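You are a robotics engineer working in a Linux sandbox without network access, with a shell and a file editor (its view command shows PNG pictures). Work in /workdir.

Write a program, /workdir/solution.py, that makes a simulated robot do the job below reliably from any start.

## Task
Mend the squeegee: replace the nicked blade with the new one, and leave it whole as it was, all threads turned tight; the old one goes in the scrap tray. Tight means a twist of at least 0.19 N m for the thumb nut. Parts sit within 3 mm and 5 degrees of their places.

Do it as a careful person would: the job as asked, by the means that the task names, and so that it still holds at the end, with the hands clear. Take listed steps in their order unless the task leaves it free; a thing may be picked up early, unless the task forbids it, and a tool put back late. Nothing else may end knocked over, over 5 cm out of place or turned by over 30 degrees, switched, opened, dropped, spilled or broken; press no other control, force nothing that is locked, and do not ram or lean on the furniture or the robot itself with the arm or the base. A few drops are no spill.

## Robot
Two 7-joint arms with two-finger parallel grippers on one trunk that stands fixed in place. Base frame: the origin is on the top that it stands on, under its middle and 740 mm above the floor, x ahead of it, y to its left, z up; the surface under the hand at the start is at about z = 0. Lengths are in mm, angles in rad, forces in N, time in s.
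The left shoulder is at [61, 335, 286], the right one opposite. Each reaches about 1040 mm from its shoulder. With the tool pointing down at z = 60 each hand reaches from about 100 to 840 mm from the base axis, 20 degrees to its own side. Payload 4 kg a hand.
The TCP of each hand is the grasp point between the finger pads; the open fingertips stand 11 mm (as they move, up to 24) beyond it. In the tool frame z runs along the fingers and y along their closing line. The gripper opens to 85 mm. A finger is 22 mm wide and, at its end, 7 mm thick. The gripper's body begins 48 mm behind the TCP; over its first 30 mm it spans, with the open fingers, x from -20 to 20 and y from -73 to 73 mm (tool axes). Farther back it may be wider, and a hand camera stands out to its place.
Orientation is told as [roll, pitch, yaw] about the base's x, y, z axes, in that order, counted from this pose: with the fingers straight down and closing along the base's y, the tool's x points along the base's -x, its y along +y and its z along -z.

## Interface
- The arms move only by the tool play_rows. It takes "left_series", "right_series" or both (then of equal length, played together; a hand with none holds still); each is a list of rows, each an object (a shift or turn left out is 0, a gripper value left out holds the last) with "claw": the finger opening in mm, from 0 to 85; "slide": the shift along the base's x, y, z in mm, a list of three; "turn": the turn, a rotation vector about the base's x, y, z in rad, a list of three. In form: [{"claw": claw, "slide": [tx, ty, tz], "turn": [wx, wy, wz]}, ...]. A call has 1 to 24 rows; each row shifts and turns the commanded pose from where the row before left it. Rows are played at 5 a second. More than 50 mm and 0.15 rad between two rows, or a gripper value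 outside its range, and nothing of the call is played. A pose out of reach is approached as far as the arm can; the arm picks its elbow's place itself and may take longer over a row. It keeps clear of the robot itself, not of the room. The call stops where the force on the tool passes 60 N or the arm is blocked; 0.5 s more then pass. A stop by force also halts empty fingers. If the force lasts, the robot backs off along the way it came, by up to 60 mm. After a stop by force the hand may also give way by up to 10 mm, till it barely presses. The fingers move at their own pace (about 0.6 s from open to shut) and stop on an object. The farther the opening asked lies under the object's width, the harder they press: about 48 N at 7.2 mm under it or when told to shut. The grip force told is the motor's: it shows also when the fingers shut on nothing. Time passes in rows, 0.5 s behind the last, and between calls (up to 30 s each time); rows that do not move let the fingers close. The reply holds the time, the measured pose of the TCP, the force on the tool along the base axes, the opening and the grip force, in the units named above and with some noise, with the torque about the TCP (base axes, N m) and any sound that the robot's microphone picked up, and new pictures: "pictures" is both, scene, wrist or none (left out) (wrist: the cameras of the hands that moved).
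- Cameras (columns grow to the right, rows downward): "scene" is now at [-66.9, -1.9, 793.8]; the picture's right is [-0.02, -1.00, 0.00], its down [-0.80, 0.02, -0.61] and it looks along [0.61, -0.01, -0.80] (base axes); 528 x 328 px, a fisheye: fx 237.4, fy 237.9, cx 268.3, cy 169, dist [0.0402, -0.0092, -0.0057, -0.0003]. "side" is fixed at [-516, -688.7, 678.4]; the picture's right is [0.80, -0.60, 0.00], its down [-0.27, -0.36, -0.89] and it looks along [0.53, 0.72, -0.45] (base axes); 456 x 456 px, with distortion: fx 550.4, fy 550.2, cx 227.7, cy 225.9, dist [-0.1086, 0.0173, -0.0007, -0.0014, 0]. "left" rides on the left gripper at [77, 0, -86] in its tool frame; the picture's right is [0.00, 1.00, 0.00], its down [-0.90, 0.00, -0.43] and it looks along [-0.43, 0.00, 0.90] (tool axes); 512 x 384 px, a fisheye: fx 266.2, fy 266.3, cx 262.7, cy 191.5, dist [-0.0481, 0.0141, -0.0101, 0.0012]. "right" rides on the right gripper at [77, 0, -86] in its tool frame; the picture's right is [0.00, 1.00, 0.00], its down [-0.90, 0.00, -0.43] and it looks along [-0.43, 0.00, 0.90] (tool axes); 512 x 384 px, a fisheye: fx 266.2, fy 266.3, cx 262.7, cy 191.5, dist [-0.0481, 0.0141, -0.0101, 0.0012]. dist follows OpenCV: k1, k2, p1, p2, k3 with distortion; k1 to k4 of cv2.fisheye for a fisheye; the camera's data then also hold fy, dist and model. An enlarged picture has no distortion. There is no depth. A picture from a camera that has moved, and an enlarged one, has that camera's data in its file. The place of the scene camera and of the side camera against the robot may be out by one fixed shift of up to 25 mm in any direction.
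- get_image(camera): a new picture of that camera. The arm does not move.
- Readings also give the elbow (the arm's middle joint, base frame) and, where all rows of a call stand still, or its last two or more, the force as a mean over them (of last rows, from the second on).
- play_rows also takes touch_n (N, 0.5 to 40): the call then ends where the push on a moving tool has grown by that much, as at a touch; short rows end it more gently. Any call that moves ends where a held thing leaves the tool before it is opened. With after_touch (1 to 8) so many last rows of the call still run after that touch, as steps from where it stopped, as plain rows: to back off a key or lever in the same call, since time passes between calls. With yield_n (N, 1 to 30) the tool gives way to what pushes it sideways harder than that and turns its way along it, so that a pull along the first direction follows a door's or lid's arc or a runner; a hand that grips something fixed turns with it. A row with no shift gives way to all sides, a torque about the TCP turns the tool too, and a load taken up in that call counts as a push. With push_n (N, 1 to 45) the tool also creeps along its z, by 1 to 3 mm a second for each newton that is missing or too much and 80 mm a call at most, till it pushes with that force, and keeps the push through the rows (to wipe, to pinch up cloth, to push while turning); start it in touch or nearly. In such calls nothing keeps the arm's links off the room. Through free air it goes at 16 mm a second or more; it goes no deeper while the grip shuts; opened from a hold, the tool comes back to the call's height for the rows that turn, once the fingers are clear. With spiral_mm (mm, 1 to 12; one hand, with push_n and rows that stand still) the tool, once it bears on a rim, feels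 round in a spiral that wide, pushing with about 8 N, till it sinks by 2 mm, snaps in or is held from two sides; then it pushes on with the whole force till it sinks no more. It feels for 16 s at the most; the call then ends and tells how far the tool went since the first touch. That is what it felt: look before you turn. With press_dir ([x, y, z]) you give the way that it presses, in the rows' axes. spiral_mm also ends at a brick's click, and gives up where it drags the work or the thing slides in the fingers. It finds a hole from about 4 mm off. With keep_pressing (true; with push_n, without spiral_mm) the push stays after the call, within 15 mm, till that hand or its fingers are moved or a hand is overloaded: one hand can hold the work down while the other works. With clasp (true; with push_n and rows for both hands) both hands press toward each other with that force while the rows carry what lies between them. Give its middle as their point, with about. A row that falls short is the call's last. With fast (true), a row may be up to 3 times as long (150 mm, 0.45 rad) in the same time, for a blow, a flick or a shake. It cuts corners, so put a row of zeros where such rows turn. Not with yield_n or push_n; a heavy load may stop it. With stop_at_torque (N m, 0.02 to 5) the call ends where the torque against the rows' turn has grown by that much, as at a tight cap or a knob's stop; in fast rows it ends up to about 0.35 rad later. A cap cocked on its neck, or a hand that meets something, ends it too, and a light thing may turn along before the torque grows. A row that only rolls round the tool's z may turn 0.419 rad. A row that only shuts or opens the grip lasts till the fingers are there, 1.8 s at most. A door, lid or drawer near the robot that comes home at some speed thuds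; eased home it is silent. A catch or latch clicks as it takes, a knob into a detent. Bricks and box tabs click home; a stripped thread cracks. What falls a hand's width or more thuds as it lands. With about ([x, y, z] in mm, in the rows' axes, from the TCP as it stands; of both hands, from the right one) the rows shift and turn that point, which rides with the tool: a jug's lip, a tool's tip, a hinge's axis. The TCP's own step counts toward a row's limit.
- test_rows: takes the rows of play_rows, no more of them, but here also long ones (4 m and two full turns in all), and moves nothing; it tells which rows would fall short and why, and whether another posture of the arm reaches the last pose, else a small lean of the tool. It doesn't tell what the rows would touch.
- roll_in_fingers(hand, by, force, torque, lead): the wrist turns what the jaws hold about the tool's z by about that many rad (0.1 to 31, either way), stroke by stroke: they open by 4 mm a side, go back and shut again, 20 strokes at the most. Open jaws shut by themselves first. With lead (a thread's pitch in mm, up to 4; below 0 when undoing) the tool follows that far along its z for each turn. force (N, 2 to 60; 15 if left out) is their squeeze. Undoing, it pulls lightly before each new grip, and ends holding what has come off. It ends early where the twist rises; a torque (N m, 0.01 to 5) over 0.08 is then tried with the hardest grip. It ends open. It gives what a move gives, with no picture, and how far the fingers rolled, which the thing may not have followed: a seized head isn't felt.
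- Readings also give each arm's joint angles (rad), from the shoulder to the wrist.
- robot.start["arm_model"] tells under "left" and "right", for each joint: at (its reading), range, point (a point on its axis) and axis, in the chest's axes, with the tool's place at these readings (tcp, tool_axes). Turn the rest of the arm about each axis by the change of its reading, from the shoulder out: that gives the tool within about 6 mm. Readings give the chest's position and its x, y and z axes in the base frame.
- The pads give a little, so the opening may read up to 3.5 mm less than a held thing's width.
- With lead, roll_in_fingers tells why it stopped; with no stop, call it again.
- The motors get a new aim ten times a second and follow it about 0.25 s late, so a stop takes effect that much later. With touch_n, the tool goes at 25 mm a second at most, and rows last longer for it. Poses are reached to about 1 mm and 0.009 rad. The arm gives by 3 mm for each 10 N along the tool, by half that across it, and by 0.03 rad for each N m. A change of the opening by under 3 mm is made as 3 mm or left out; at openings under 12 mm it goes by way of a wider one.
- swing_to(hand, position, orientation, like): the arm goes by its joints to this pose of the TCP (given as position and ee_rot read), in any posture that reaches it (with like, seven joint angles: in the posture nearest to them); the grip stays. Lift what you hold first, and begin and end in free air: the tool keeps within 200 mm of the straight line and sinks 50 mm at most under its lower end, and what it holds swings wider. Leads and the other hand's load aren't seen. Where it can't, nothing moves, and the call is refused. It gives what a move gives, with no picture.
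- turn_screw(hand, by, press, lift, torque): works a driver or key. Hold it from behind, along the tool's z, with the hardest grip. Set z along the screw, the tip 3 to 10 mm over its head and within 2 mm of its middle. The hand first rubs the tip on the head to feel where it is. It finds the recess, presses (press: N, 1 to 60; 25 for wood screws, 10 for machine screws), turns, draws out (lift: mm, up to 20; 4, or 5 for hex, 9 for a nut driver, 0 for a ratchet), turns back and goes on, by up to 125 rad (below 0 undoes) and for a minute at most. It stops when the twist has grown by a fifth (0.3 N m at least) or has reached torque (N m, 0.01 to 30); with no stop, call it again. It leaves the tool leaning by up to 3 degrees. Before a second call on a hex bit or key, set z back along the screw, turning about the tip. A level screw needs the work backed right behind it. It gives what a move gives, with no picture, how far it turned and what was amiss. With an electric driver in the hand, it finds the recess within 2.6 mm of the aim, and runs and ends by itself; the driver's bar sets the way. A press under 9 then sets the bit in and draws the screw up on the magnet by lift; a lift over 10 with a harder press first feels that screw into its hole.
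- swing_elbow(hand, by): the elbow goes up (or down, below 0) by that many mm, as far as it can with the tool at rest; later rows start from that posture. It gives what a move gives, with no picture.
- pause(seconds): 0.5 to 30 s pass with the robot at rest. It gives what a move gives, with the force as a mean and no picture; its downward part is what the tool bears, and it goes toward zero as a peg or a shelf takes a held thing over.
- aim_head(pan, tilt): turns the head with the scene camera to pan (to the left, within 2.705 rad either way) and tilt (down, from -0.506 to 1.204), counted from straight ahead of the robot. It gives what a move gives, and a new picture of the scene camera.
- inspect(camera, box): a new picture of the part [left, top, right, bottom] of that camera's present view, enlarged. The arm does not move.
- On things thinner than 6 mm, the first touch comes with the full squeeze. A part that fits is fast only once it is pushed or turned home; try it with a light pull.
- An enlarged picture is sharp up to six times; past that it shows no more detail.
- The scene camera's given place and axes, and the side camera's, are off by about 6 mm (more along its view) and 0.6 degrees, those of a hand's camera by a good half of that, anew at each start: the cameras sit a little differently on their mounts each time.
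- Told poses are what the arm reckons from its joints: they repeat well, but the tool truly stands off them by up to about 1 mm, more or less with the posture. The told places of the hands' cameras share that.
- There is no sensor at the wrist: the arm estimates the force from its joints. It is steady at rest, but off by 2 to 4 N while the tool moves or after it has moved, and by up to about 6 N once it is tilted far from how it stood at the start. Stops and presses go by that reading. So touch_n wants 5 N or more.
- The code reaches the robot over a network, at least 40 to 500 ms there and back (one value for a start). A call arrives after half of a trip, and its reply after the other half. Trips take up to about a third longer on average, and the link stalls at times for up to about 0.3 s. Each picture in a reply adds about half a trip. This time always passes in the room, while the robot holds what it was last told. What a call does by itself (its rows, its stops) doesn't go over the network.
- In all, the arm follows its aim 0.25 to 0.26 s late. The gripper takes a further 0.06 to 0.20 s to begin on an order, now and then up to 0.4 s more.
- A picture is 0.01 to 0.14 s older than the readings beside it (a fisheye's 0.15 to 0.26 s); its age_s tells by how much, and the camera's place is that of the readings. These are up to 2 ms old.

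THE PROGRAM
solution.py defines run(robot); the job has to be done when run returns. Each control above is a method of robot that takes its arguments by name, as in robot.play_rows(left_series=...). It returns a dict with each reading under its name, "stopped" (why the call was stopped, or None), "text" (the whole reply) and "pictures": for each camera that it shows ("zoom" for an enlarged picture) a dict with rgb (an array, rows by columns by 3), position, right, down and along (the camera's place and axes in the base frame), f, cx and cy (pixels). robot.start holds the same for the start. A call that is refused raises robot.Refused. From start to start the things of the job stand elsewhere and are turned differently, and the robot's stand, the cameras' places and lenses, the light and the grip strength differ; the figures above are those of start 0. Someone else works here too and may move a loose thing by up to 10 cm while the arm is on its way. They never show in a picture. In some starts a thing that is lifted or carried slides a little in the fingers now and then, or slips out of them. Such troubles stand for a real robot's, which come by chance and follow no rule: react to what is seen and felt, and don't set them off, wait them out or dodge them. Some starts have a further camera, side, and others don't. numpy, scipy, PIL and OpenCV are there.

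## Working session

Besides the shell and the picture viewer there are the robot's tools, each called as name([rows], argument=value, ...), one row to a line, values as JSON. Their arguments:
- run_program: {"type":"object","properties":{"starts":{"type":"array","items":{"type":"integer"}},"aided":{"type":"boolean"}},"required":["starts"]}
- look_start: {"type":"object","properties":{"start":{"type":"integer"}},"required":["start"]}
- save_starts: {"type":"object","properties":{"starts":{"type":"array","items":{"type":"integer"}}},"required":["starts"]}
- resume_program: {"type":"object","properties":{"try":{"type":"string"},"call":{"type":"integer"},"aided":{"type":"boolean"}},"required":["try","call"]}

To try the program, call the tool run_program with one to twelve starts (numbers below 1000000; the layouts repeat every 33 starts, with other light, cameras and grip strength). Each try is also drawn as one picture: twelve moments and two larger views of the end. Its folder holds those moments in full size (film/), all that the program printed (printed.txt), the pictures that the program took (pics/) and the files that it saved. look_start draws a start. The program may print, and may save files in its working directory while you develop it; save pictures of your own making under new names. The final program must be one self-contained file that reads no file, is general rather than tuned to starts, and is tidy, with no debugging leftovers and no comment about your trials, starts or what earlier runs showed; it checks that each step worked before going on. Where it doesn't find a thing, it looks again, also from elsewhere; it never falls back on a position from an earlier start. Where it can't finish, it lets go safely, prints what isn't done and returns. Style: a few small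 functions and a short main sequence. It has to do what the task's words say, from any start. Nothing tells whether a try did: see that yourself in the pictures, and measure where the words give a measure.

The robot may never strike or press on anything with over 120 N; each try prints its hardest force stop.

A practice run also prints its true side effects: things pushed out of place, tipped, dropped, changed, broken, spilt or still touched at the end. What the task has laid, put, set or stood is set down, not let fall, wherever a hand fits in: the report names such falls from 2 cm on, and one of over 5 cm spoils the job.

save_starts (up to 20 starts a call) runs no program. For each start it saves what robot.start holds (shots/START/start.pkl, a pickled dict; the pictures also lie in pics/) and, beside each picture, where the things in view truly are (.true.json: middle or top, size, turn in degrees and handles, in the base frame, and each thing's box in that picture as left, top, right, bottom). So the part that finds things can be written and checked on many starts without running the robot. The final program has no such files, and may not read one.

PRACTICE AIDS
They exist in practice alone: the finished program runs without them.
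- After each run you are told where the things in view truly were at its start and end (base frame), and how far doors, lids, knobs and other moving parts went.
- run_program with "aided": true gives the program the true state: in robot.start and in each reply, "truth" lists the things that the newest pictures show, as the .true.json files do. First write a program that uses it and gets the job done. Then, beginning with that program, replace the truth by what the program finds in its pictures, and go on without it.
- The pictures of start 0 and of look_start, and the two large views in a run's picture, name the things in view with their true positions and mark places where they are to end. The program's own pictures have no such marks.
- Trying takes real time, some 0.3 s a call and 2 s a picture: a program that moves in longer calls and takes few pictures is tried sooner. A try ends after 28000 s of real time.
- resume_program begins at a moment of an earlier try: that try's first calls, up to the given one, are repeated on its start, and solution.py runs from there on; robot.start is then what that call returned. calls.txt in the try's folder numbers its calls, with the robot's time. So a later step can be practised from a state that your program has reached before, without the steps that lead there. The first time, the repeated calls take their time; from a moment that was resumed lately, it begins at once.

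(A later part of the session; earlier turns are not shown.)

View /workdir/v/scenes0.png

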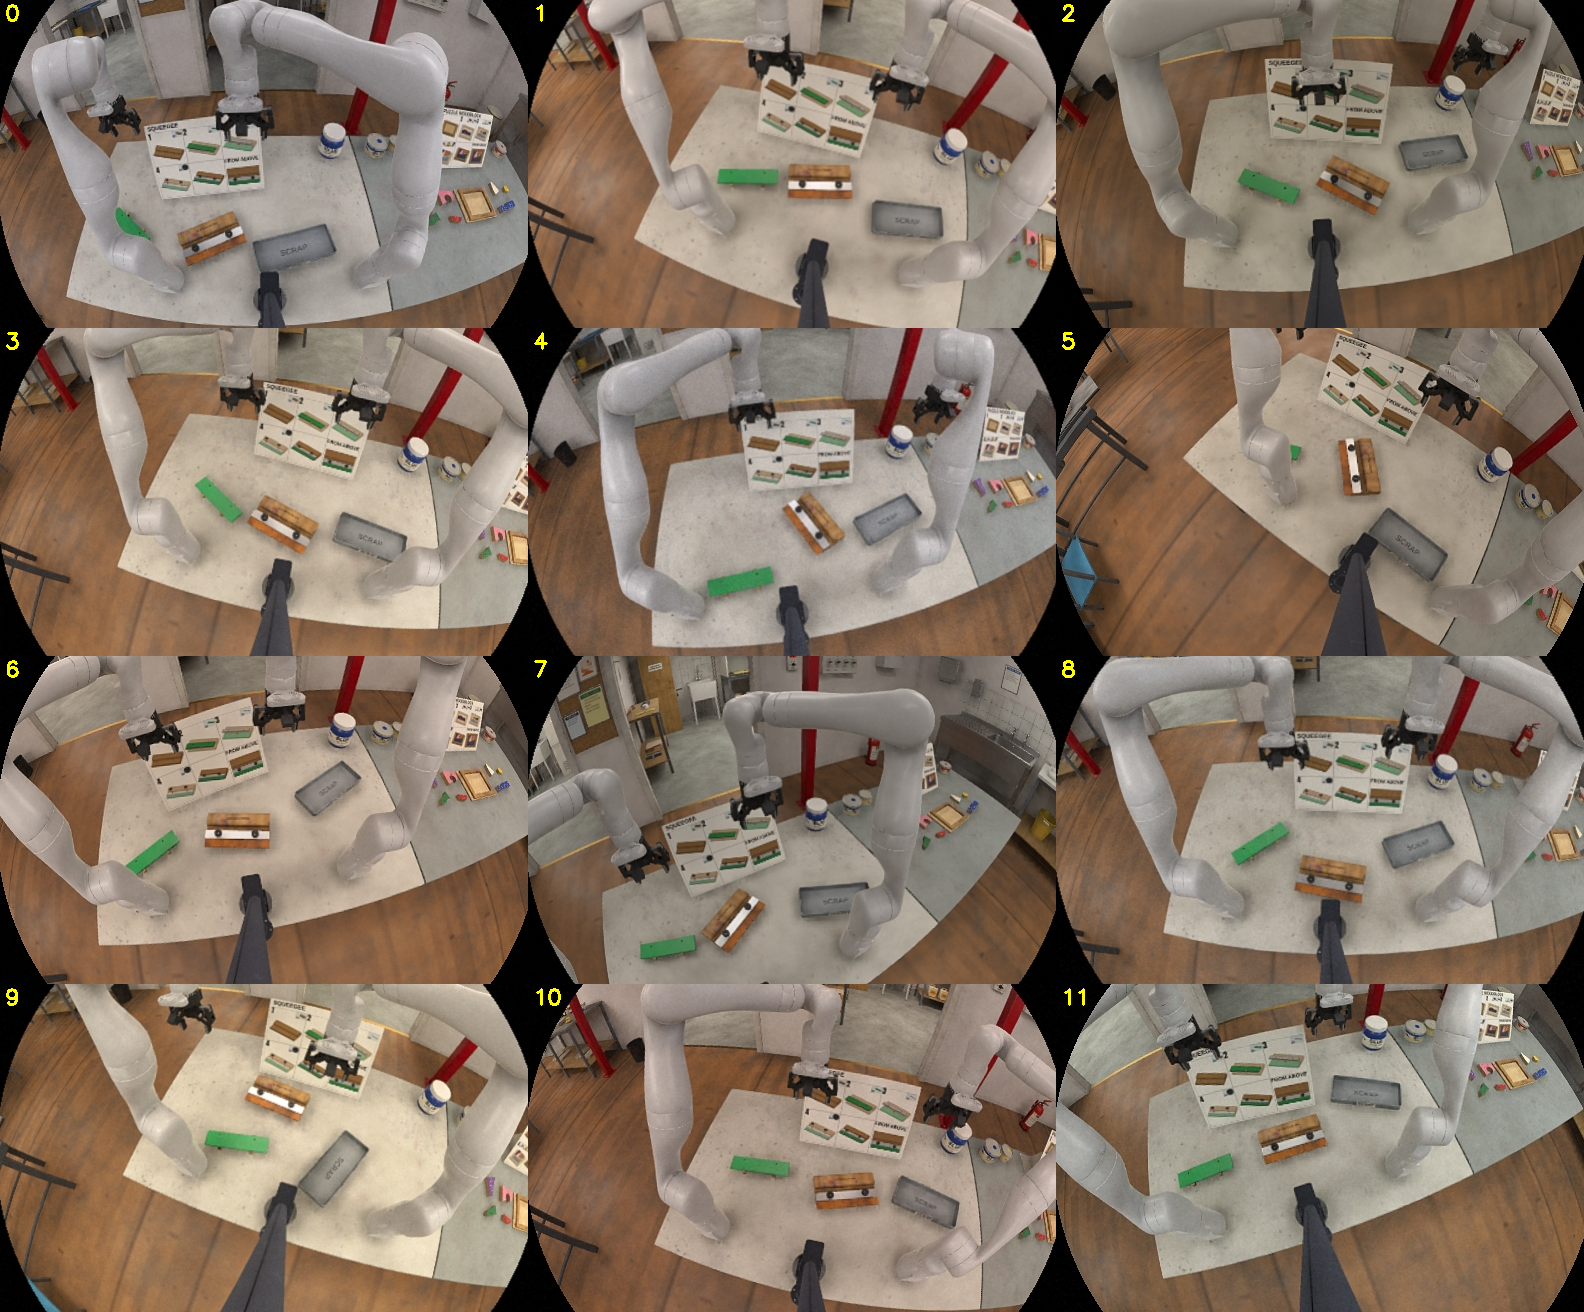

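```bash
cd /workdir; mkdir -p dev; cat > dev/base.py <<'E'
import numpy as np, cv2, pickle
from scipy.spatial.transform import Rotation as Rot
R0=np.diag([-1.,1,-1])
class Bot:
    def __init__(s,robot):
        s.r=robot; s.last=robot.start; s.truth={}; s.upd(robot.start); s.n=0
    def upd(s,rep):
        if 'left_position' in rep: s.last=rep
        t=rep.get('truth')
        if t:
            if isinstance(t,dict): t=t.get('things',t)
            s.rawtruth=t
            nuts=[x for x in t if x['name']=='thumb nut']
            for x in t: s.truth[x['name']]=x
            if nuts: s.truth['nuts']=nuts
        return rep
    def pos(s,h): return np.array(s.last[h+'_position'],float)
    def rot(s,h): return Rot.from_euler('xyz',s.last[h+'_ee_rot'])
    def rows(s,h,p=None,R=None,claw=None,step=45,tstep=0.14):
        d=np.zeros(3) if p is None else np.array(p,float)-s.pos(h)
        w=np.zeros(3) if R is None else (R*s.rot(h).inv()).as_rotvec()
        n=int(max(1,np.ceil(np.linalg.norm(d)/step),np.ceil(np.linalg.norm(w)/tstep)))
        rows=[{'slide':list(d/n),'turn':list(w/n)} for i in range(n)]
        if claw is not None: rows[0]['claw']=claw
        return rows
    def play(s,h,rows,**k):
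        for i in range(0,len(rows),24):
            rep=s.upd(s.r.play_rows(**{h+'_series':rows[i:i+24]},**k))
            if rep['stopped']: break
        s.show(h,rep)
        return rep
    def show(s,h,rep):
        print('t',rep['time'],h,rep[h+'_position'],rep[h+'_ee_rot'],'F',rep[h+'_force'],'T',rep[h+'_wrist_torque'],'gap',rep[h+'_finger_gap'],rep[h+'_grasp_force'],'j7',rep[h+'_joint angles'][-1],'stop',rep['stopped'])
    def go(s,h,p=None,R=None,claw=None,step=45,**k):
        return s.play(h,s.rows(h,p,R,claw,step),**k)
    def save(s,name,pic):
        pickle.dump(pic,open(name+'.pkl','wb')); cv2.imwrite(name+'.png',pic['rgb'][:,:,::-1])
    def img(s,cam,name):
        rep=s.upd(s.r.get_image(camera=cam)); p=rep['pictures'][cam]; s.save(name,p); return p
    def zoom(s,cam,box,name):
        rep=s.upd(s.r.inspect(camera=cam,box=[int(round(x)) for x in box])); p=rep['pictures']['zoom']; s.save(name,p); return p
def yawR(y,pitch=0,roll=0): return Rot.from_euler('xyz',[roll,pitch,y])
def project(pic,P):
    d=np.asarray(P,float)-pic['position']
    x,y,z=d@pic['right'],d@pic['down'],d@pic['along']
    if pic.get('model')=='fisheye':
        r=np.hypot(x,y)+1e-9; th=np.arctan2(r,z); k=pic['dist']
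        s=th*(1+k[0]*th**2+k[1]*th**4+k[2]*th**6+k[3]*th**8)/r
    else: s=1/z
    return np.stack([pic['cx']+pic['f']*x*s,pic['cy']+pic.get('fy',pic['f'])*y*s],-1)
E
cat > dev/e1.py <<'E'
def run(robot):
    b=Bot(robot); T=dict(b.truth)
    print(robot.start['truth'])
    sc=robot.start['pictures']['scene']
    b.go('left',[300,330,340]); b.go('right',[330,-300,340])
    box=[t for t in b.rawtruth if t['name']=='leaflet'][0]
    c=project(sc,T['leaflet']['centre'])
    z=b.zoom('scene',[c[0]-70,c[1]-55,c[0]+70,c[1]+55],'leaf')
    print({k:v for k,v in z.items() if k!='rgb'},z['rgb'].shape)
    c=project(sc,T['clamp bar']['centre'])
    b.zoom('scene',[c[0]-44,c[1]-30,c[0]+44,c[1]+30],'sq')
    c=project(sc,T['new blade']['centre'])
    b.zoom('scene',[c[0]-44,c[1]-30,c[0]+44,c[1]+30],'nb')
    bar=np.array(T['clamp bar']['centre']); y=np.radians(T['clamp bar']['yaw']+90)
    u=np.array([np.cos(y),np.sin(y),0])
    b.go('right',bar+[0,0,130]+u*10,yawR(y))
    p=b.img('right','r1')
    c=project(p,bar)
    b.zoom('right',[c[0]-150,c[1]-110,c[0]+150,c[1]+110],'r1z')
    for i,n in enumerate(T['nuts'][:2]):
        c=project(p,n['centre']); z=b.zoom('right',[c[0]-40,c[1]-40,c[0]+40,c[1]+40],'r1n%d'%i)
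    print({k:v for k,v in z.items() if k!='rgb'},z['rgb'].shape)
    nb=np.array(T['new blade']['centre']); y2=np.radians(T['new blade']['yaw']+90)
    b.go('left',nb+[0,0,110],yawR(y2))
    p=b.img('left','l1')
    c=project(p,nb)
    b.zoom('left',[c[0]-170,c[1]-110,c[0]+170,c[1]+110],'l1z')
    v=np.array([-np.sin(y),np.cos(y),0])
    b.go('right',bar+[0,0,130]-v*160,yawR(y+np.pi/2))
    b.go('right',bar+[0,0,20]-v*160,yawR(y+np.pi/2,-0.3))
    p=b.img('right','r2')
    c=project(p,bar-v*100)
    b.zoom('right',[c[0]-170,c[1]-110,c[0]+170,min(383,c[1]+110)],'r2z')
    b.go('right',bar+[0,0,150]-v*160,yawR(y+np.pi/2))
E
cat dev/base.py dev/e1.py > solution.py
```

```text
(no output)
```

run_program(starts=[1], aided=true)

```text
start 1: the program ran to its end; ended at 16 s after 18 calls; force stops 0; side effects: none; picture: runs/003_start1/film.png
truly, at the start (base frame, mm): squeegee handle middle [304.0, 53.0, 18.0], turned -75.0 degrees; new blade middle [236.0, 302.0, 17.0], turned -74.0 degrees; clamp bar middle [272.0, 44.0, 25.0], turned -75.0 degrees; thumb nut middle [256.0, 104.0, 36.0], turned -75.0 degrees; thumb nut middle [288.0, -16.0, 36.0], turned -75.0 degrees; nicked blade middle [259.0, 41.0, 16.0], turned -75.0 degrees; scrap top [236.0, -289.0, 4.0], turned -82.0 degrees; leaflet middle [536.0, 135.0, 133.0], turned -91.0 degrees; blade rest middle [236.0, 302.0, 6.0], turned -74.0 degrees; scrap tray middle [236.0, -289.0, 15.0], turned -82.0 degrees; screen ink pot middle [570.0, -438.0, 65.0], turned -102.0 degrees
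truly, at the end (base frame, mm): squeegee handle middle [304.0, 53.0, 18.0], turned -75.0 degrees; new blade middle [236.0, 302.0, 17.0], turned -74.0 degrees; clamp bar middle [272.0, 44.0, 25.0], turned -75.0 degrees; thumb nut middle [256.0, 104.0, 36.0], turned -75.0 degrees; thumb nut middle [288.0, -16.0, 36.0], turned -75.0 degrees; nicked blade middle [259.0, 41.0, 16.0], turned -75.0 degrees; scrap top [236.0, -289.0, 4.0], turned -82.0 degrees; blade rest middle [236.0, 302.0, 6.0], turned -74.0 degrees; scrap tray middle [236.0, -289.0, 15.0], turned -82.0 degrees; leaflet middle [536.0, 135.0, 133.0], turned -91.0 degrees; screen ink pot middle [570.0, -438.0, 65.0], turned -102.0 degrees
-75.0, 'tilt': 0, 'foot_top_z': [21.0, 29.0]}, {'name': 'thumb nut', 'centre': [256.0, 104.0, 36.0], 'size': [26.0, 26.0, 15.0], 'yaw': -75.0, 'tilt': 0, 'foot_top_z': [29.0, 44.0]}, {'name': 'thumb nut', 'centre': [288.0, -16.0, 36.0], 'size': [26.0, 26.0, 15.0], 'yaw': -75.0, 'tilt': 0, 'foot_top_z': [29.0, 44.0]}, {'name': 'nicked blade', 'centre': [259.0, 41.0, 16.0], 'size': [220.0, 56.0, 9.0], 'yaw': -75.0, 'tilt': 0, 'foot_top_z': [12.0, 21.0]}, {'name': 'scrap', 'top': [236.0, -289.0, 4.0], 'size': [264.0, 109.0], 'yaw': -82.0}, {'name': 'leaflet', 'centre': [536.0, 135.0, 133.0], 'size': [420.0, 193.0, 265.0], 'yaw': -91.0, 'tilt': 0, 'foot_top_z': [0.0, 265.0]}, {'name': 'blade rest', 'centre': [236.0, 302.0, 6.0], 'size': [122.0, 70.0, 12.0], 'yaw': -74.0, 'tilt': 0, 'foot_top_z': [0.0, 12.0]}, {'name': 'scrap tray', 'centre': [236.0, -289.0, 15.0], 'size': [270.0, 115.0, 30.0], 'yaw': -82.0, 'tilt': 0, 'foot_top_z': [0.0, 30.0]}, {'name': 'screen ink pot', 'centre': [570.0, -438.0, 65.0], 'size': [104.0, 99.0, 130.0], 'yaw': -102.0, 'tilt': 0, 'foot_top_z': [0.0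, 130.0]}]
t 1.5 left [299.4, 330.1, 339.8] [-0.004, -0.003, 0.002] F [-0.2, -1.5, -0.4] T [0.5, -0.01, 0.09] gap 85.1 0.0 j7 2.217 stop None
t 4.0 right [329.4, -301.0, 340.3] [0.002, -0.002, 0.002] F [-0.3, 1.4, -1.5] T [-0.2, 0.23, 0.03] gap 85.1 0.1 j7 3.063 stop None
{'position': array([-84.7,  23.3, 779.8]), 'right': array([ 0.2953, -0.9554,  0.    ]), 'down': array([-0.8435, -0.2607, -0.4696]), 'along': array([ 0.4487,  0.1387, -0.8829]), 'f': 794.2, 'cx': 181.7, 'cy': 516.3, 'age_s': 0.236} (528, 528, 3)
t 7.0 right [281.8, 47.6, 154.6] [0.0, 0.0, 0.258] F [-2.1, 1.6, -1.1] T [-0.18, -0.31, 0.07] gap 85.1 0.1 j7 2.087 stop None
{'position': array([208. ,  26.4, 242.5]), 'right': array([-0.2543,  0.9672, -0.001 ]), 'down': array([0.8737, 0.2301, 0.4288]), 'along': array([ 0.415 ,  0.1081, -0.9034]), 'f': 1476.8, 'cx': 694.3, 'cy': 469.2, 'age_s': 0.232} (512, 512, 3)
t 9.8 left [236.4, 301.8, 128.4] [0.007, 0.002, 0.279] F [-0.2, -1.4, -0.4] T [0.33, -0.02, -0.02] gap 85.1 0.1 j7 1.803 stop None
t 13.3 right [313.5, -110.3, 155.0] [0.0, 0.0, 1.836] F [-1.5, 1.1, -2.0] T [-0.15, -0.2, -0.12] gap 85.1 0.0 j7 3.06 stop None
t 14.6 right [312.9, -110.7, 44.6] [-0.002, -0.3, 1.831] F [-0.4, -0.2, 0.3] T [0.04, 0.17, -0.1] gap 85.1 0.1 j7 3.054 stop None
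t 16.3 right [313.1, -110.3, 175.5] [0.002, -0.001, 1.833] F [-1.9, 1.0, -1.1] T [-0.22, -0.02, 0.01] gap 85.1 0.0 j7 3.056 stop None
```

```bash
cd /workdir/runs/003_start1; ls . pics; cat calls.txt | cut -c1-200; cat > /workdir/dev/mont.py <<'E'
import sys,cv2,numpy as np
out=sys.argv[1]; cols=int(sys.argv[2]); ims=[cv2.imread(f) for f in sys.argv[3:]]
H=max(i.shape[0] for i in ims); W=max(i.shape[1] for i in ims)
o=[]
for f,i in zip(sys.argv[3:],ims):
    c=np.zeros((H,W,3),np.uint8); c[:i.shape[0],:i.shape[1]]=i; cv2.putText(c,f[-34:],(3,14),0,0.45,(0,255,255),1); o.append(c)
while len(o)%cols: o.append(o[0]*0)
cv2.imwrite(out,np.vstack([np.hstack(o[i:i+cols]) for i in range(0,len(o),cols)]))
E
python3 /workdir/dev/mont.py /workdir/v/a.png 3 leaf.png sq.png nb.png r1.png r1z.png r1n0.png l1.png l1z.png r2z.png
```

```text
.:
calls.txt
film
film.png
l1.pkl
l1.png
l1z.pkl
l1z.png
leaf.pkl
leaf.png
nb.pkl
nb.png
pics
printed.txt
r1.pkl
r1.png
r1n0.pkl
r1n0.png
r1n1.pkl
r1n1.png
r1z.pkl
r1z.png
r2.pkl
r2.png
r2z.pkl
r2z.png
solution.py
sq.pkl
sq.png

pics:
000_left.json
000_left.png
000_right.json
000_right.png
000_scene.json
000_scene.png
000_side.json
000_side.png
003_zoom.json
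003_zoom.png
004_zoom.json
004_zoom.png
005_zoom.json
005_zoom.png
008_right.json
008_right.png
009_zoom.json
009_zoom.png
010_zoom.json
010_zoom.png
011_zoom.json
011_zoom.png
013_left.json
013_left.png
014_zoom.json
014_zoom.png
018_right.json
018_right.png
019_zoom.json
019_zoom.png
1 1.5 s play_rows
2 4.0 s play_rows
3 4.1 s inspect
4 4.2 s inspect
5 4.4 s inspect
6 7.0 s play_rows
7 7.1 s get_image
8 7.3 s inspect
9 7.5 s inspect
10 7.7 s inspect
11 9.8 s play_rows
12 9.9 s get_image
13 10.0 s inspect
14 13.3 s play_rows
15 14.6 s play_rows
16 14.7 s get_image
17 14.9 s inspect
18 16.3 s play_rows
```

View /workdir/v/a.png

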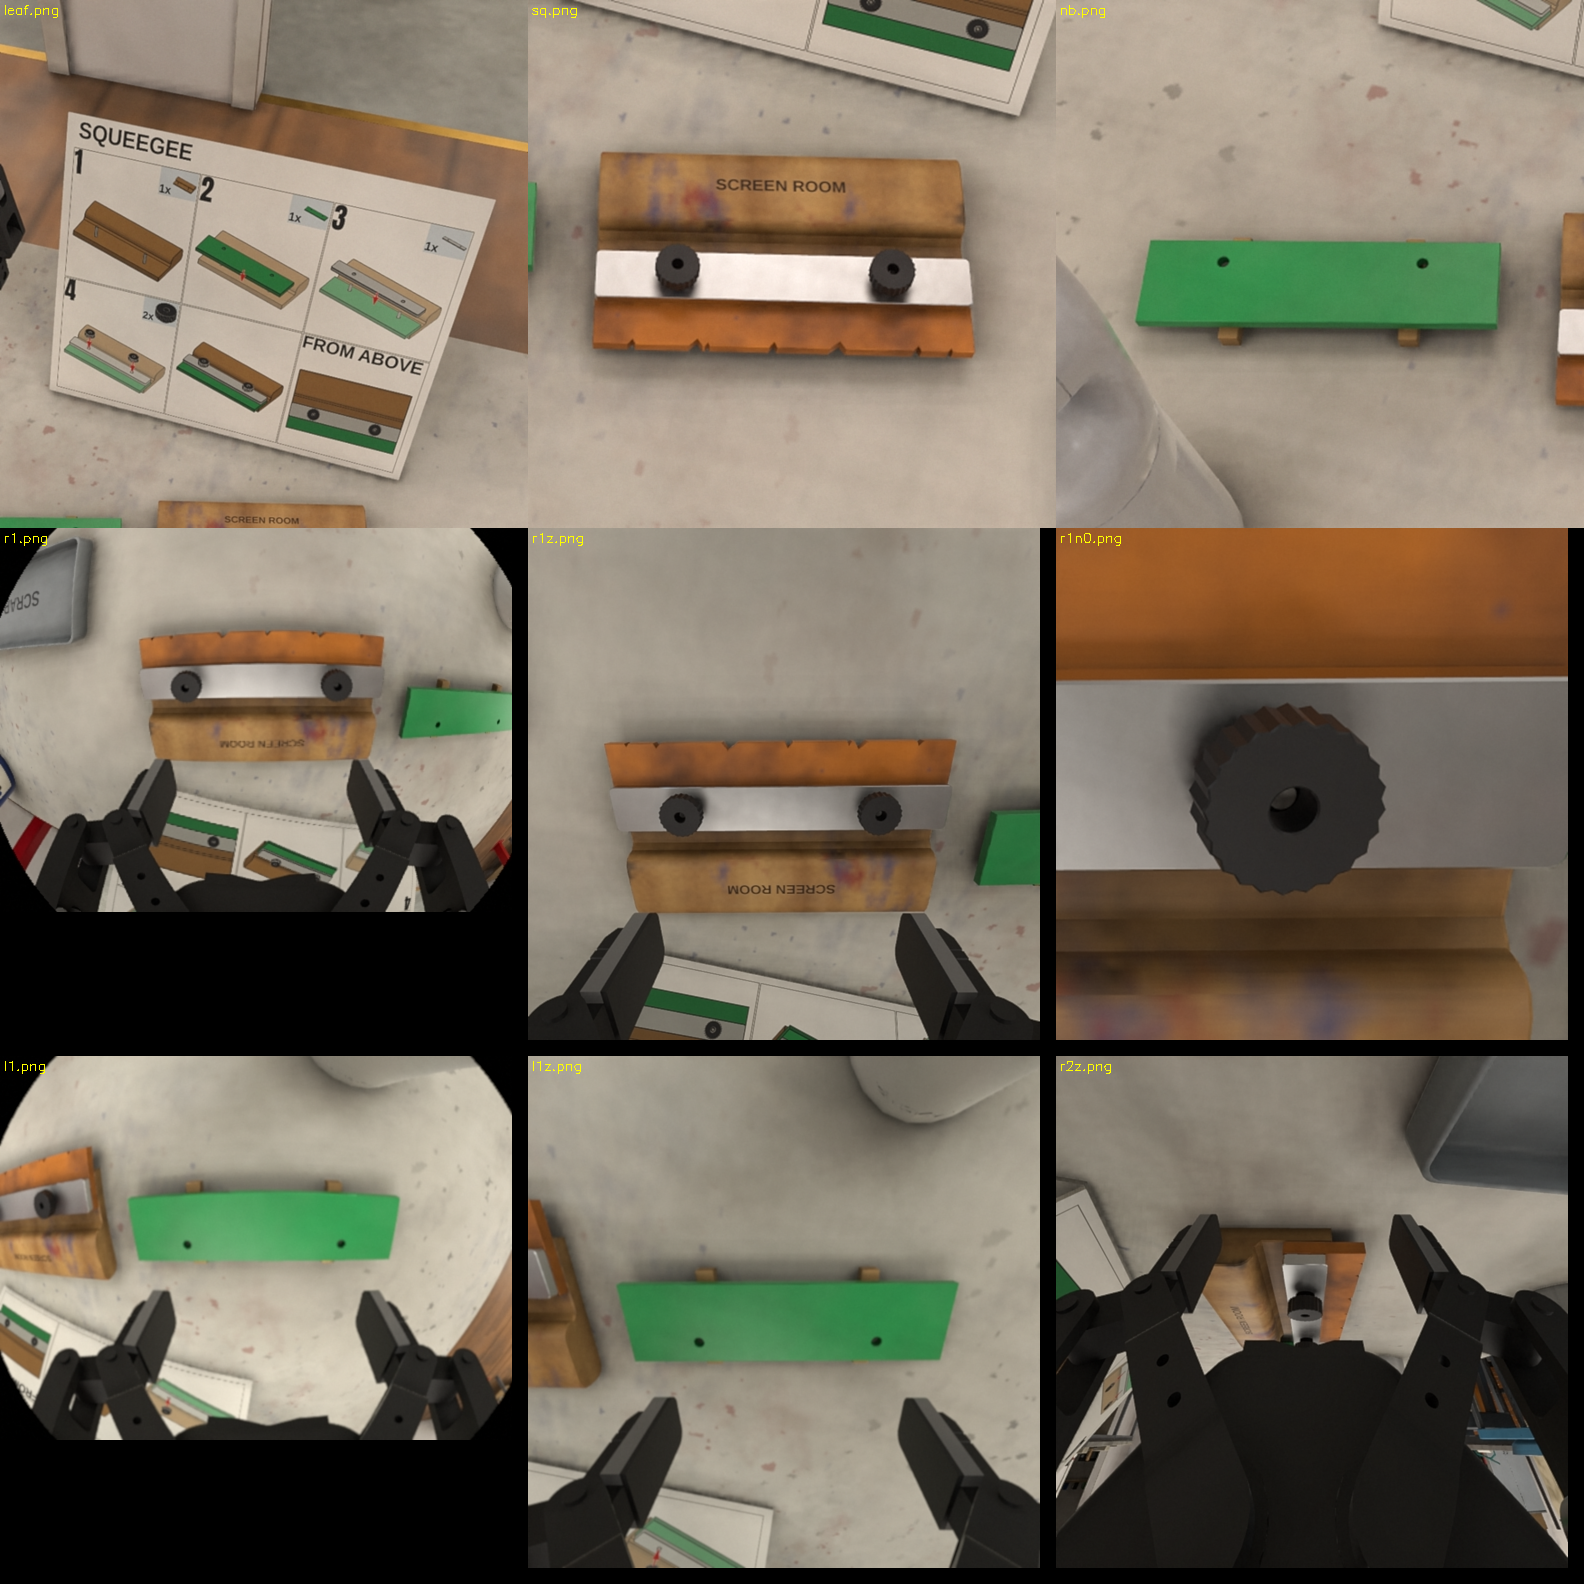

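```bash
cd /workdir; cat > dev/e2.py <<'E'
def tr(b):
    print('   TRUTH',[(t['name'][:8],t['centre'],t['yaw'],t['tilt']) for t in b.rawtruth if t['name'] in('thumb nut','squeegee handle','clamp bar')])
def run(robot):
    b=Bot(robot); T=dict(b.truth)
    b.go('left',[300,380,340])
    bar=np.array(T['clamp bar']['centre']); y=np.radians(T['clamp bar']['yaw']+90)
    u=np.array([np.cos(y),np.sin(y),0]); v=np.array([-np.sin(y),np.cos(y),0])
    h='right'
    b.go(h,[300,0,300],yawR(y-np.pi/2))
    b.go(h,bar+[0,0,90]+v*130+u*20,yawR(y-np.pi/2,-0.7))
    b.go(h,bar+[0,0,45]+v*130+u*20,yawR(y-np.pi/2,-0.7))
    p=b.img(h,'r2'); c=project(p,bar+v*110+u*20); print(c)
    b.zoom(h,[c[0]-150,0,c[0]+150,300],'r2z')
    n=np.array(T['nuts'][1]['centre'])
    b.go(h,bar+[0,0,120]+v*130+u*20,yawR(y-np.pi/2))
    b.go(h,[n[0],n[1],100],yawR(y-np.pi/2),claw=38)
    b.go(h,[n[0],n[1],55],yawR(y-np.pi/2),step=15)
    b.go(h,[n[0],n[1],55],yawR(y-np.pi/2))
    p=b.img(h,'g0'); c=project(p,n); box=[c[0]-60,c[1]-60,c[0]+60,c[1]+60]; b.zoom(h,box,'g0z'); tr(b)
    for i in range(8):
        rep=b.upd(robot.roll_in_fingers(hand=h,by=-2 if i==0 else -20,force=30,lead=-1.0,torque=1.0))
        print(rep['text'][:400] if i else rep['text']); print({k:v for k,v in rep.items() if k not in robot.start}); b.show(h,rep)
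        b.img(h,'g%d'%(i+1)); b.zoom(h,box,'g%dz'%(i+1)); tr(b)
        if rep[h+'_finger_gap']<28: break
    b.go(h,b.pos(h)+[0,0,30],step=10); tr(b)
    b.go(h,b.pos(h)-v*40)
    p=b.img(h,'s'); c=project(p,n); b.zoom(h,[c[0]-40,c[1]-40,c[0]+40,c[1]+40],'sz'); tr(b)
E
cat dev/base.py dev/e2.py > solution.py
```

```text
(no output)
```

run_program(starts=[1], aided=true)

```text
start 1: the program ran to its end; ended at 238 s after 28 calls; force stops 0; side effects: sq nut1 is still touched; picture: runs/004_start1/film.png
truly, at the start (base frame, mm): squeegee handle middle [304.0, 53.0, 18.0], turned -75.0 degrees; new blade middle [236.0, 302.0, 17.0], turned -74.0 degrees; clamp bar middle [272.0, 44.0, 25.0], turned -75.0 degrees; thumb nut middle [256.0, 104.0, 36.0], turned -75.0 degrees; thumb nut middle [288.0, -16.0, 36.0], turned -75.0 degrees; nicked blade middle [259.0, 41.0, 16.0], turned -75.0 degrees; scrap top [236.0, -289.0, 4.0], turned -82.0 degrees; leaflet middle [536.0, 135.0, 133.0], turned -91.0 degrees; blade rest middle [236.0, 302.0, 6.0], turned -74.0 degrees; scrap tray middle [236.0, -289.0, 15.0], turned -82.0 degrees; screen ink pot middle [570.0, -438.0, 65.0], turned -102.0 degrees
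truly, at the end (base frame, mm): squeegee handle middle [303.0, 49.0, 18.0], turned -75.0 degrees; new blade middle [236.0, 302.0, 17.0], turned -74.0 degrees; clamp bar middle [271.0, 40.0, 25.0], turned -75.0 degrees; thumb nut middle [255.0, 100.0, 36.0], turned -75.0 degrees; thumb nut middle [297.0, -58.0, 77.0], turned 91.0 degrees; nicked blade middle [259.0, 37.0, 16.0], turned -75.0 degrees; scrap top [236.0, -289.0, 4.0], turned -82.0 degrees; scrap tray middle [236.0, -289.0, 15.0], turned -82.0 degrees; leaflet middle [536.0, 135.0, 133.0], turned -91.0 degrees; blade rest middle [236.0, 302.0, 6.0], turned -74.0 degrees
op None
   TRUTH [('squeegee', [303.0, 51.0, 18.0], -75.0, 0), ('clamp ba', [271.0, 43.0, 25.0], -75.0, 0), ('thumb nu', [256.0, 103.0, 36.0], -75.0, 0), ('thumb nu', [287.0, -17.0, 39.0], 90.0, 0)]
time: 167.5
left_position: [299.6, 379.3, 339.3]
left_ee_rot: [-0.002, 0.0, 0.002]
left_force: [0.5, -1.9, -0.3]
left_mean force: [0.5, -1.91, -0.28]
left_wrist_torque: [0.39, 0.02, 0.05]
left_finger_gap: 85.1
left_grasp_force: 0.0
left_joint angles: [-1.391, 0.756, -2.18, 1.873, 0.606, 1.728, 2.306]
left_elbow: [95.9, 613.1, 596.2]
right_position: [288.1, -19.1, 60.5]
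right_ee_rot: [0.023, -0.009
{'left_mean force': [0.5, -1.91, -0.28], 'right_mean force': [-0.97, 0.9, -1.86], 'fingers rolled': -12.566, 'strokes': 5}
t 167.5 right [288.1, -19.1, 60.5] [0.023, -0.009, 1.565] F [-1.0, 1.0, -1.9] T [-0.1, 0.03, -0.11] gap 38.3 0.1 j7 2.794 stop None
   TRUTH [('squeegee', [304.0, 49.0, 18.0], -75.0, 0), ('clamp ba', [272.0, 41.0, 25.0], -75.0, 0), ('thumb nu', [256.0, 101.0, 36.0], -75.0, 0), ('thumb nu', [288.0, -19.0, 41.0], 91.0, 0)]
time: 235.0
left_position: [299.6, 379.3, 339.3]
left_ee_rot: [-0.002, 0.0, 0.002]
left_force: [0.4, -2.1, -0.2]
left_wrist_torque: [0.41, 0.0, 0.05]
left_finger_gap: 85.1
left_grasp_force: 0.0
left_joint angles: [-1.391, 0.757, -2.18, 1.873, 0.606, 1.73, 2.304]
left_elbow: [95.9, 612.8, 595.0]
right_position: [287.8, -20.3, 68.1]
right_ee_rot: [0.018, 0.0, 1.564]
right_force: [-1.9, 0.6, -0.5]
ri
{'fingers rolled': -12.566, 'strokes': 5}
t 235.0 right [287.8, -20.3, 68.1] [0.018, 0.0, 1.564] F [-1.9, 0.6, -0.5] T [-0.14, -0.13, -0.04] gap 25.6 40.4 j7 2.794 stop it has come off its thread and is still held
   TRUTH [('squeegee', [303.0, 49.0, 18.0], -75.0, 0), ('clamp ba', [271.0, 40.0, 25.0], -75.0, 0), ('thumb nu', [255.0, 100.0, 36.0], -75.0, 0), ('thumb nu', [288.0, -20.0, 48.0], 90.0, 2)]
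t 236.6 right [287.7, -20.3, 97.7] [0.019, 0.0, 1.562] F [-2.7, -0.2, -1.8] T [0.07, -0.16, -0.02] gap 25.6 41.3 j7 2.845 stop None
   TRUTH [('squeegee', [303.0, 49.0, 18.0], -75.0, 0), ('clamp ba', [271.0, 40.0, 25.0], -75.0, 0), ('thumb nu', [255.0, 100.0, 36.0], -75.0, 0), ('thumb nu', [288.0, -20.0, 78.0], 90.0, 2)]
t 237.3 right [297.5, -58.5, 97.6] [0.018, -0.003, 1.564] F [-1.6, 0.8, -1.4] T [-0.18, -0.06, 0.03] gap 25.6 40.5 j7 2.889 stop None
   TRUTH [('squeegee', [303.0, 49.0, 18.0], -75.0, 0), ('clamp ba', [271.0, 40.0, 25.0], -75.0, 0), ('thumb nu', [255.0, 100.0, 36.0], -75.0, 0), ('thumb nu', [297.0, -58.0, 77.0], 91.0, 2)]
```

```bash
cd /workdir/runs/004_start1; grep -v '^left_\|^right_\|^chest\|^head' printed.txt | cut -c1-260 | head -50; python3 /workdir/dev/mont.py /workdir/v/a.png 3 r2.png r2z.png g0.png g0z.png g2z.png sz.png
```

```text
t 1.6 left [299.2, 379.5, 339.0] [-0.005, -0.005, 0.0] F [0.4, -2.2, -0.1] T [0.54, -0.03, 0.07] gap 85.1 0.0 j7 2.309 stop None
t 4.2 right [300.1, -0.5, 300.3] [0.0, -0.002, -1.309] F [0.0, 0.6, -1.0] T [0.03, 0.13, 0.06] gap 85.1 0.1 j7 0.789 stop None
t 6.4 right [257.3, 175.2, 113.8] [0.004, -0.7, -1.313] F [-2.4, -0.8, -1.6] T [-0.11, -0.32, 0.26] gap 85.1 0.0 j7 0.466 stop None
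t 7.3 right [257.6, 174.5, 70.2] [0.004, -0.7, -1.313] F [-1.7, 1.9, -2.3] T [-0.35, -0.36, 0.25] gap 85.1 0.0 j7 0.436 stop None
[263.81114279 190.04774399]
t 9.5 right [257.9, 173.9, 146.7] [0.0, 0.002, -1.302] F [-1.8, 0.8, -3.1] T [-0.12, 0.05, -0.27] gap 85.1 0.0 j7 0.417 stop None
t 11.3 right [287.9, -16.2, 99.3] [-0.002, 0.002, -1.309] F [-0.3, -0.7, 0.3] T [0.06, 0.23, 0.08] gap 38.3 0.0 j7 0.574 stop None
t 12.5 right [287.8, -15.3, 54.0] [-0.004, -0.002, -1.309] F [-0.6, -0.2, 1.0] T [-0.03, 0.06, 0.03] gap 38.3 0.1 j7 0.517 stop None
t 13.3 right [287.4, -15.6, 55.5] [0.005, -0.002, -1.309] F [-1.1, -0.1, 0.0] T [0.01, -0.12, -0.05] gap 38.3 0.0 j7 0.508 stop None
   TRUTH [('squeegee', [304.0, 53.0, 18.0], -75.0, 0), ('clamp ba', [272.0, 44.0, 25.0], -75.0, 0), ('thumb nu', [256.0, 104.0, 36.0], -75.0, 0), ('thumb nu', [288.0, -16.0, 36.0], -75.0, 0)]
time: 24.1
fingers rolled: -2.007
strokes: 2
{'left_mean force': [0.25, -1.78, -0.33], 'right_mean force': [-0.62, -1.15, -2.41], 'fingers rolled': -2.007, 'strokes': 2}
t 24.1 right [287.8, -15.4, 55.8] [0.005, -0.004, 0.692] F [-0.6, -1.2, -2.3] T [0.24, -0.07, 0.02] gap 38.0 0.1 j7 2.044 stop None
   TRUTH [('squeegee', [303.0, 52.0, 18.0], -75.0, 0), ('clamp ba', [271.0, 44.0, 25.0], -75.0, 0), ('thumb nu', [256.0, 104.0, 36.0], -75.0, 0), ('thumb nu', [288.0, -16.0, 37.0], 40.0, 0)]
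time: 96.9
{'left_mean force': [0.39, -1.74, -0.16], 'right_mean force': [-1.44, 0.83, -2.17], 'fingers rolled': -13.439, 'strokes': 5}
t 96.9 right [287.4, -16.8, 57.5] [0.007, -0.007, 1.569] F [-1.5, 0.9, -2.1] T [-0.35, 0.06, -0.12] gap 38.0 0.1 j7 2.777 stop None
   TRUTH [('squeegee', [303.0, 51.0, 18.0], -75.0, 0), ('clamp ba', [271.0, 43.0, 25.0], -75.0, 0), ('thumb nu', [256.0, 103.0, 36.0], -75.0, 0), ('thumb nu', [287.0, -17.0, 39.0], 90.0, 0)]
time: 167.5
{'left_mean force': [0.5, -1.91, -0.28], 'right_mean force': [-0.97, 0.9, -1.86], 'fingers rolled': -12.566, 'strokes': 5}
t 167.5 right [288.1, -19.1, 60.5] [0.023, -0.009, 1.565] F [-1.0, 1.0, -1.9] T [-0.1, 0.03, -0.11] gap 38.3 0.1 j7 2.794 stop None
   TRUTH [('squeegee', [304.0, 49.0, 18.0], -75.0, 0), ('clamp ba', [272.0, 41.0, 25.0], -75.0, 0), ('thumb nu', [256.0, 101.0, 36.0], -75.0, 0), ('thumb nu', [288.0, -19.0, 41.0], 91.0, 0)]
time: 235.0
ri
{'fingers rolled': -12.566, 'strokes': 5}
t 235.0 right [287.8, -20.3, 68.1] [0.018, 0.0, 1.564] F [-1.9, 0.6, -0.5] T [-0.14, -0.13, -0.04] gap 25.6 40.4 j7 2.794 stop it has come off its thread and is still held
   TRUTH [('squeegee', [303.0, 49.0, 18.0], -75.0, 0), ('clamp ba', [271.0, 40.0, 25.0], -75.0, 0), ('thumb nu', [255.0, 100.0, 36.0], -75.0, 0), ('thumb nu', [288.0, -20.0, 48.0], 90.0, 2)]
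t 236.6 right [287.7, -20.3, 97.7] [0.019, 0.0, 1.562] F [-2.7, -0.2, -1.8] T [0.07, -0.16, -0.02] gap 25.6 41.3 j7 2.845 stop None
   TRUTH [('squeegee', [303.0, 49.0, 18.0], -75.0, 0), ('clamp ba', [271.0, 40.0, 25.0], -75.0, 0), ('thumb nu', [255.0, 100.0, 36.0], -75.0, 0), ('thumb nu', [288.0, -20.0, 78.0], 90.0, 2)]
t 237.3 right [297.5, -58.5, 97.6] [0.018, -0.003, 1.564] F [-1.6, 0.8, -1.4] T [-0.18, -0.06, 0.03] gap 25.6 40.5 j7 2.889 stop None
   TRUTH [('squeegee', [303.0, 49.0, 18.0], -75.0, 0), ('clamp ba', [271.0, 40.0, 25.0], -75.0, 0), ('thumb nu', [255.0, 100.0, 36.0], -75.0, 0), ('thumb nu', [297.0, -58.0, 77.0], 91.0, 2)]
```

View /workdir/v/a.png

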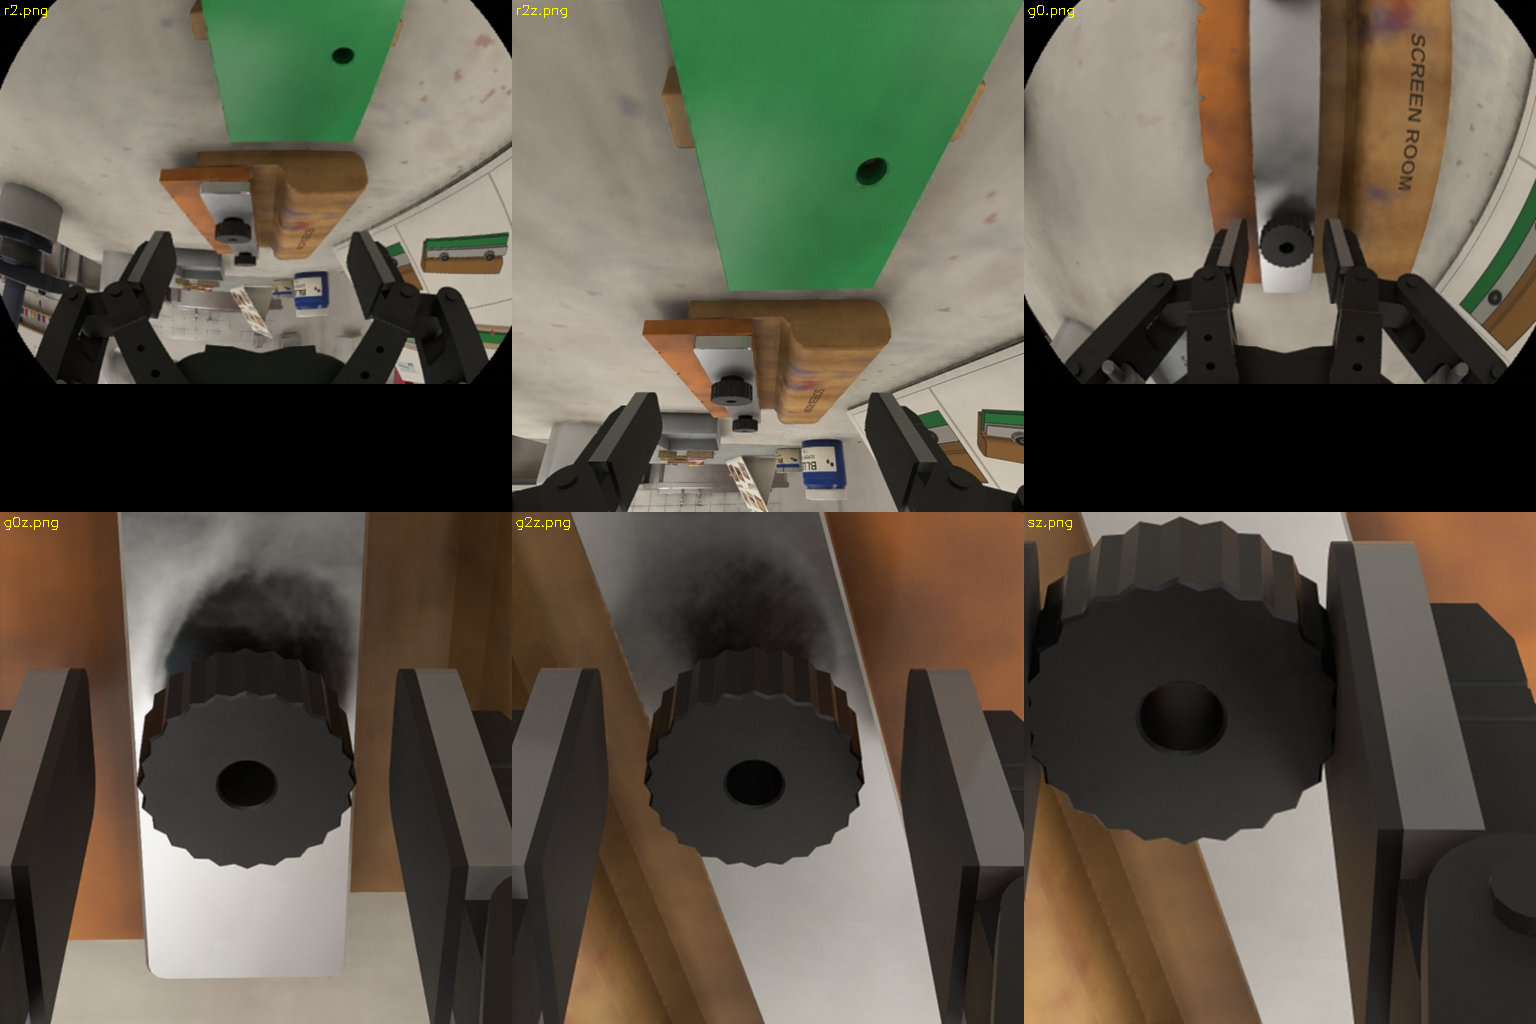

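```bash
cd /workdir; cat > dev/e3.py <<'E'
def tr(b):
    print('   TRUTH',[(t['name'][:6],[int(x) for x in t['centre']],t['yaw'],t['tilt']) for t in b.rawtruth if t['name'] in('thumb nut','squeegee handle','clamp bar','nicked blade')])
def run(robot):
    b=Bot(robot); T=dict(b.truth)
    b.go('left',[300,380,340])
    bar=np.array(T['clamp bar']['centre']); y=np.radians(T['clamp bar']['yaw']+90)
    u=np.array([np.cos(y),np.sin(y),0]); v=np.array([-np.sin(y),np.cos(y),0])
    h='right'
    b.go(h,[300,0,300],yawR(y-np.pi/2))
    n=np.array(T['nuts'][1]['centre'])
    b.go(h,[n[0],n[1],100],yawR(y-np.pi/2),claw=38)
    print('still')
    for i in range(3): b.play(h,[{}])
    print('small x')
    for i in range(5): b.play(h,[{'slide':[0.2,0,0]}])
    for i in range(5): b.play(h,[{'slide':[-0.2,0,0]}])
    print('small y')
    for i in range(5): b.play(h,[{'slide':[0,0.2,0]}])
    for i in range(5): b.play(h,[{'slide':[0,-0.2,0]}])
    print('z')
    for i in range(5): b.play(h,[{'slide':[0,0,-2]}])
    for i in range(5): b.play(h,[{'slide':[0,0,2]}])
    print('roll')
    for i in range(2):
        b.play(h,[{'turn':[0,0,0.4]}]*5)
        b.play(h,[{'turn':[0,0,-0.4]}]*13)
        b.play(h,[{'turn':[0,0,0.4]}]*8)
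        print(b.last[h+'_joint angles'])
E
cat dev/base.py dev/e3.py > solution.py
```

```text
(no output)
```

run_program(starts=[1], aided=true)

```text
start 1: the program ran to its end; ended at 52 s after 42 calls; force stops 0; side effects: none; picture: runs/005_start1/film.png
truly, at the start (base frame, mm): squeegee handle middle [304.0, 53.0, 18.0], turned -75.0 degrees; new blade middle [236.0, 302.0, 17.0], turned -74.0 degrees; clamp bar middle [272.0, 44.0, 25.0], turned -75.0 degrees; thumb nut middle [256.0, 104.0, 36.0], turned -75.0 degrees; thumb nut middle [288.0, -16.0, 36.0], turned -75.0 degrees; nicked blade middle [259.0, 41.0, 16.0], turned -75.0 degrees; scrap top [236.0, -289.0, 4.0], turned -82.0 degrees; leaflet middle [536.0, 135.0, 133.0], turned -91.0 degrees; blade rest middle [236.0, 302.0, 6.0], turned -74.0 degrees; scrap tray middle [236.0, -289.0, 15.0], turned -82.0 degrees; screen ink pot middle [570.0, -438.0, 65.0], turned -102.0 degrees
truly, at the end (base frame, mm): squeegee handle middle [304.0, 53.0, 18.0], turned -75.0 degrees; new blade middle [236.0, 302.0, 17.0], turned -74.0 degrees; clamp bar middle [272.0, 44.0, 25.0], turned -75.0 degrees; thumb nut middle [256.0, 104.0, 36.0], turned -75.0 degrees; thumb nut middle [288.0, -16.0, 36.0], turned -75.0 degrees; nicked blade middle [259.0, 41.0, 16.0], turned -75.0 degrees; scrap top [236.0, -289.0, 4.0], turned -82.0 degrees; leaflet middle [536.0, 135.0, 133.0], turned -91.0 degrees; scrap tray middle [236.0, -289.0, 15.0], turned -82.0 degrees; blade rest middle [236.0, 302.0, 6.0], turned -74.0 degrees
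gap 38.3 0.1 j7 0.644 stop None
t 23.9 right [287.7, -14.8, 99.2] [0.002, -0.002, -1.31] F [-0.7, -1.6, -2.5] T [0.2, -0.25, -0.25] gap 38.3 0.0 j7 0.644 stop None
t 24.7 right [288.0, -16.0, 99.1] [0.002, -0.003, -1.31] F [-0.6, -1.7, -2.4] T [0.17, -0.2, -0.22] gap 38.3 0.1 j7 0.646 stop None
z
t 25.5 right [287.8, -15.9, 97.2] [0.002, -0.003, -1.31] F [-0.4, -1.3, -1.8] T [0.01, -0.05, -0.11] gap 38.3 0.0 j7 0.644 stop None
t 26.3 right [287.8, -16.0, 95.0] [0.002, -0.003, -1.31] F [-0.5, -1.0, -1.4] T [0.0, -0.03, 0.03] gap 38.3 0.0 j7 0.642 stop None
t 27.1 right [288.2, -15.7, 93.5] [0.002, -0.002, -1.31] F [-0.1, -0.9, -0.5] T [0.01, 0.0, 0.09] gap 38.3 0.0 j7 0.641 stop None
t 27.9 right [287.7, -15.9, 91.4] [0.002, -0.003, -1.31] F [0.0, -1.0, -0.5] T [0.08, 0.1, 0.19] gap 38.3 0.2 j7 0.639 stop None
t 28.8 right [287.6, -16.1, 89.6] [0.0, -0.003, -1.31] F [-1.2, -0.7, -0.8] T [0.19, -0.1, 0.16] gap 38.3 0.0 j7 0.635 stop None
t 29.6 right [287.9, -16.0, 91.5] [0.002, -0.002, -1.31] F [-1.4, -1.2, -1.9] T [0.18, -0.2, 0.11] gap 38.3 0.1 j7 0.637 stop None
t 30.4 right [287.7, -15.8, 93.7] [0.002, -0.002, -1.31] F [-0.3, -0.5, -0.7] T [0.05, 0.09, 0.01] gap 38.3 0.0 j7 0.639 stop None
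t 31.2 right [287.8, -15.9, 94.9] [0.002, -0.002, -1.31] F [0.0, -0.9, -0.6] T [0.12, 0.04, 0.01] gap 38.3 0.1 j7 0.641 stop None
t 32.0 right [287.8, -15.9, 97.4] [0.002, -0.002, -1.31] F [-0.3, -0.4, -2.2] T [0.06, -0.03, -0.1] gap 38.3 0.1 j7 0.642 stop None
t 32.8 right [287.8, -15.8, 99.6] [0.002, -0.002, -1.31] F [-0.9, -1.1, -2.3] T [0.12, -0.04, 0.07] gap 38.3 0.0 j7 0.646 stop None
roll
t 34.9 right [288.1, -15.9, 99.2] [0.004, -0.002, 0.691] F [-0.7, -0.1, -2.3] T [0.08, -0.01, -0.03] gap 38.3 0.0 j7 1.937 stop None
t 39.3 right [288.2, -15.3, 99.8] [-0.005, 0.002, 1.773] F [-0.6, 0.3, -0.9] T [0.12, -0.07, -0.05] gap 38.3 0.0 j7 -1.314 stop None
t 42.0 right [288.4, -15.8, 100.0] [0.005, 0.0, -1.305] F [-1.4, 0.0, -1.0] T [0.06, 0.06, 0.11] gap 38.3 0.0 j7 0.171 stop None
[0.321, 0.691, -0.923, 1.979, 0.749, 0.852, 0.171]
t 44.4 right [288.5, -15.8, 99.5] [0.005, 0.002, 0.695] F [-1.6, -1.0, -1.3] T [0.13, -0.2, -0.11] gap 38.3 0.0 j7 1.806 stop None
t 48.9 right [287.4, -15.4, 99.0] [-0.002, 0.002, 1.777] F [-1.1, -0.5, -0.9] T [0.07, 0.02, -0.01] gap 38.3 0.0 j7 -1.337 stop None
t 51.7 right [288.4, -15.3, 99.5] [-0.002, 0.0, -1.309] F [-0.4, 0.0, -2.7] T [-0.07, 0.03, 0.11] gap 38.3 0.1 j7 0.147 stop None
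[0.3, 0.714, -0.962, 1.974, 0.775, 0.874, 0.147]
```

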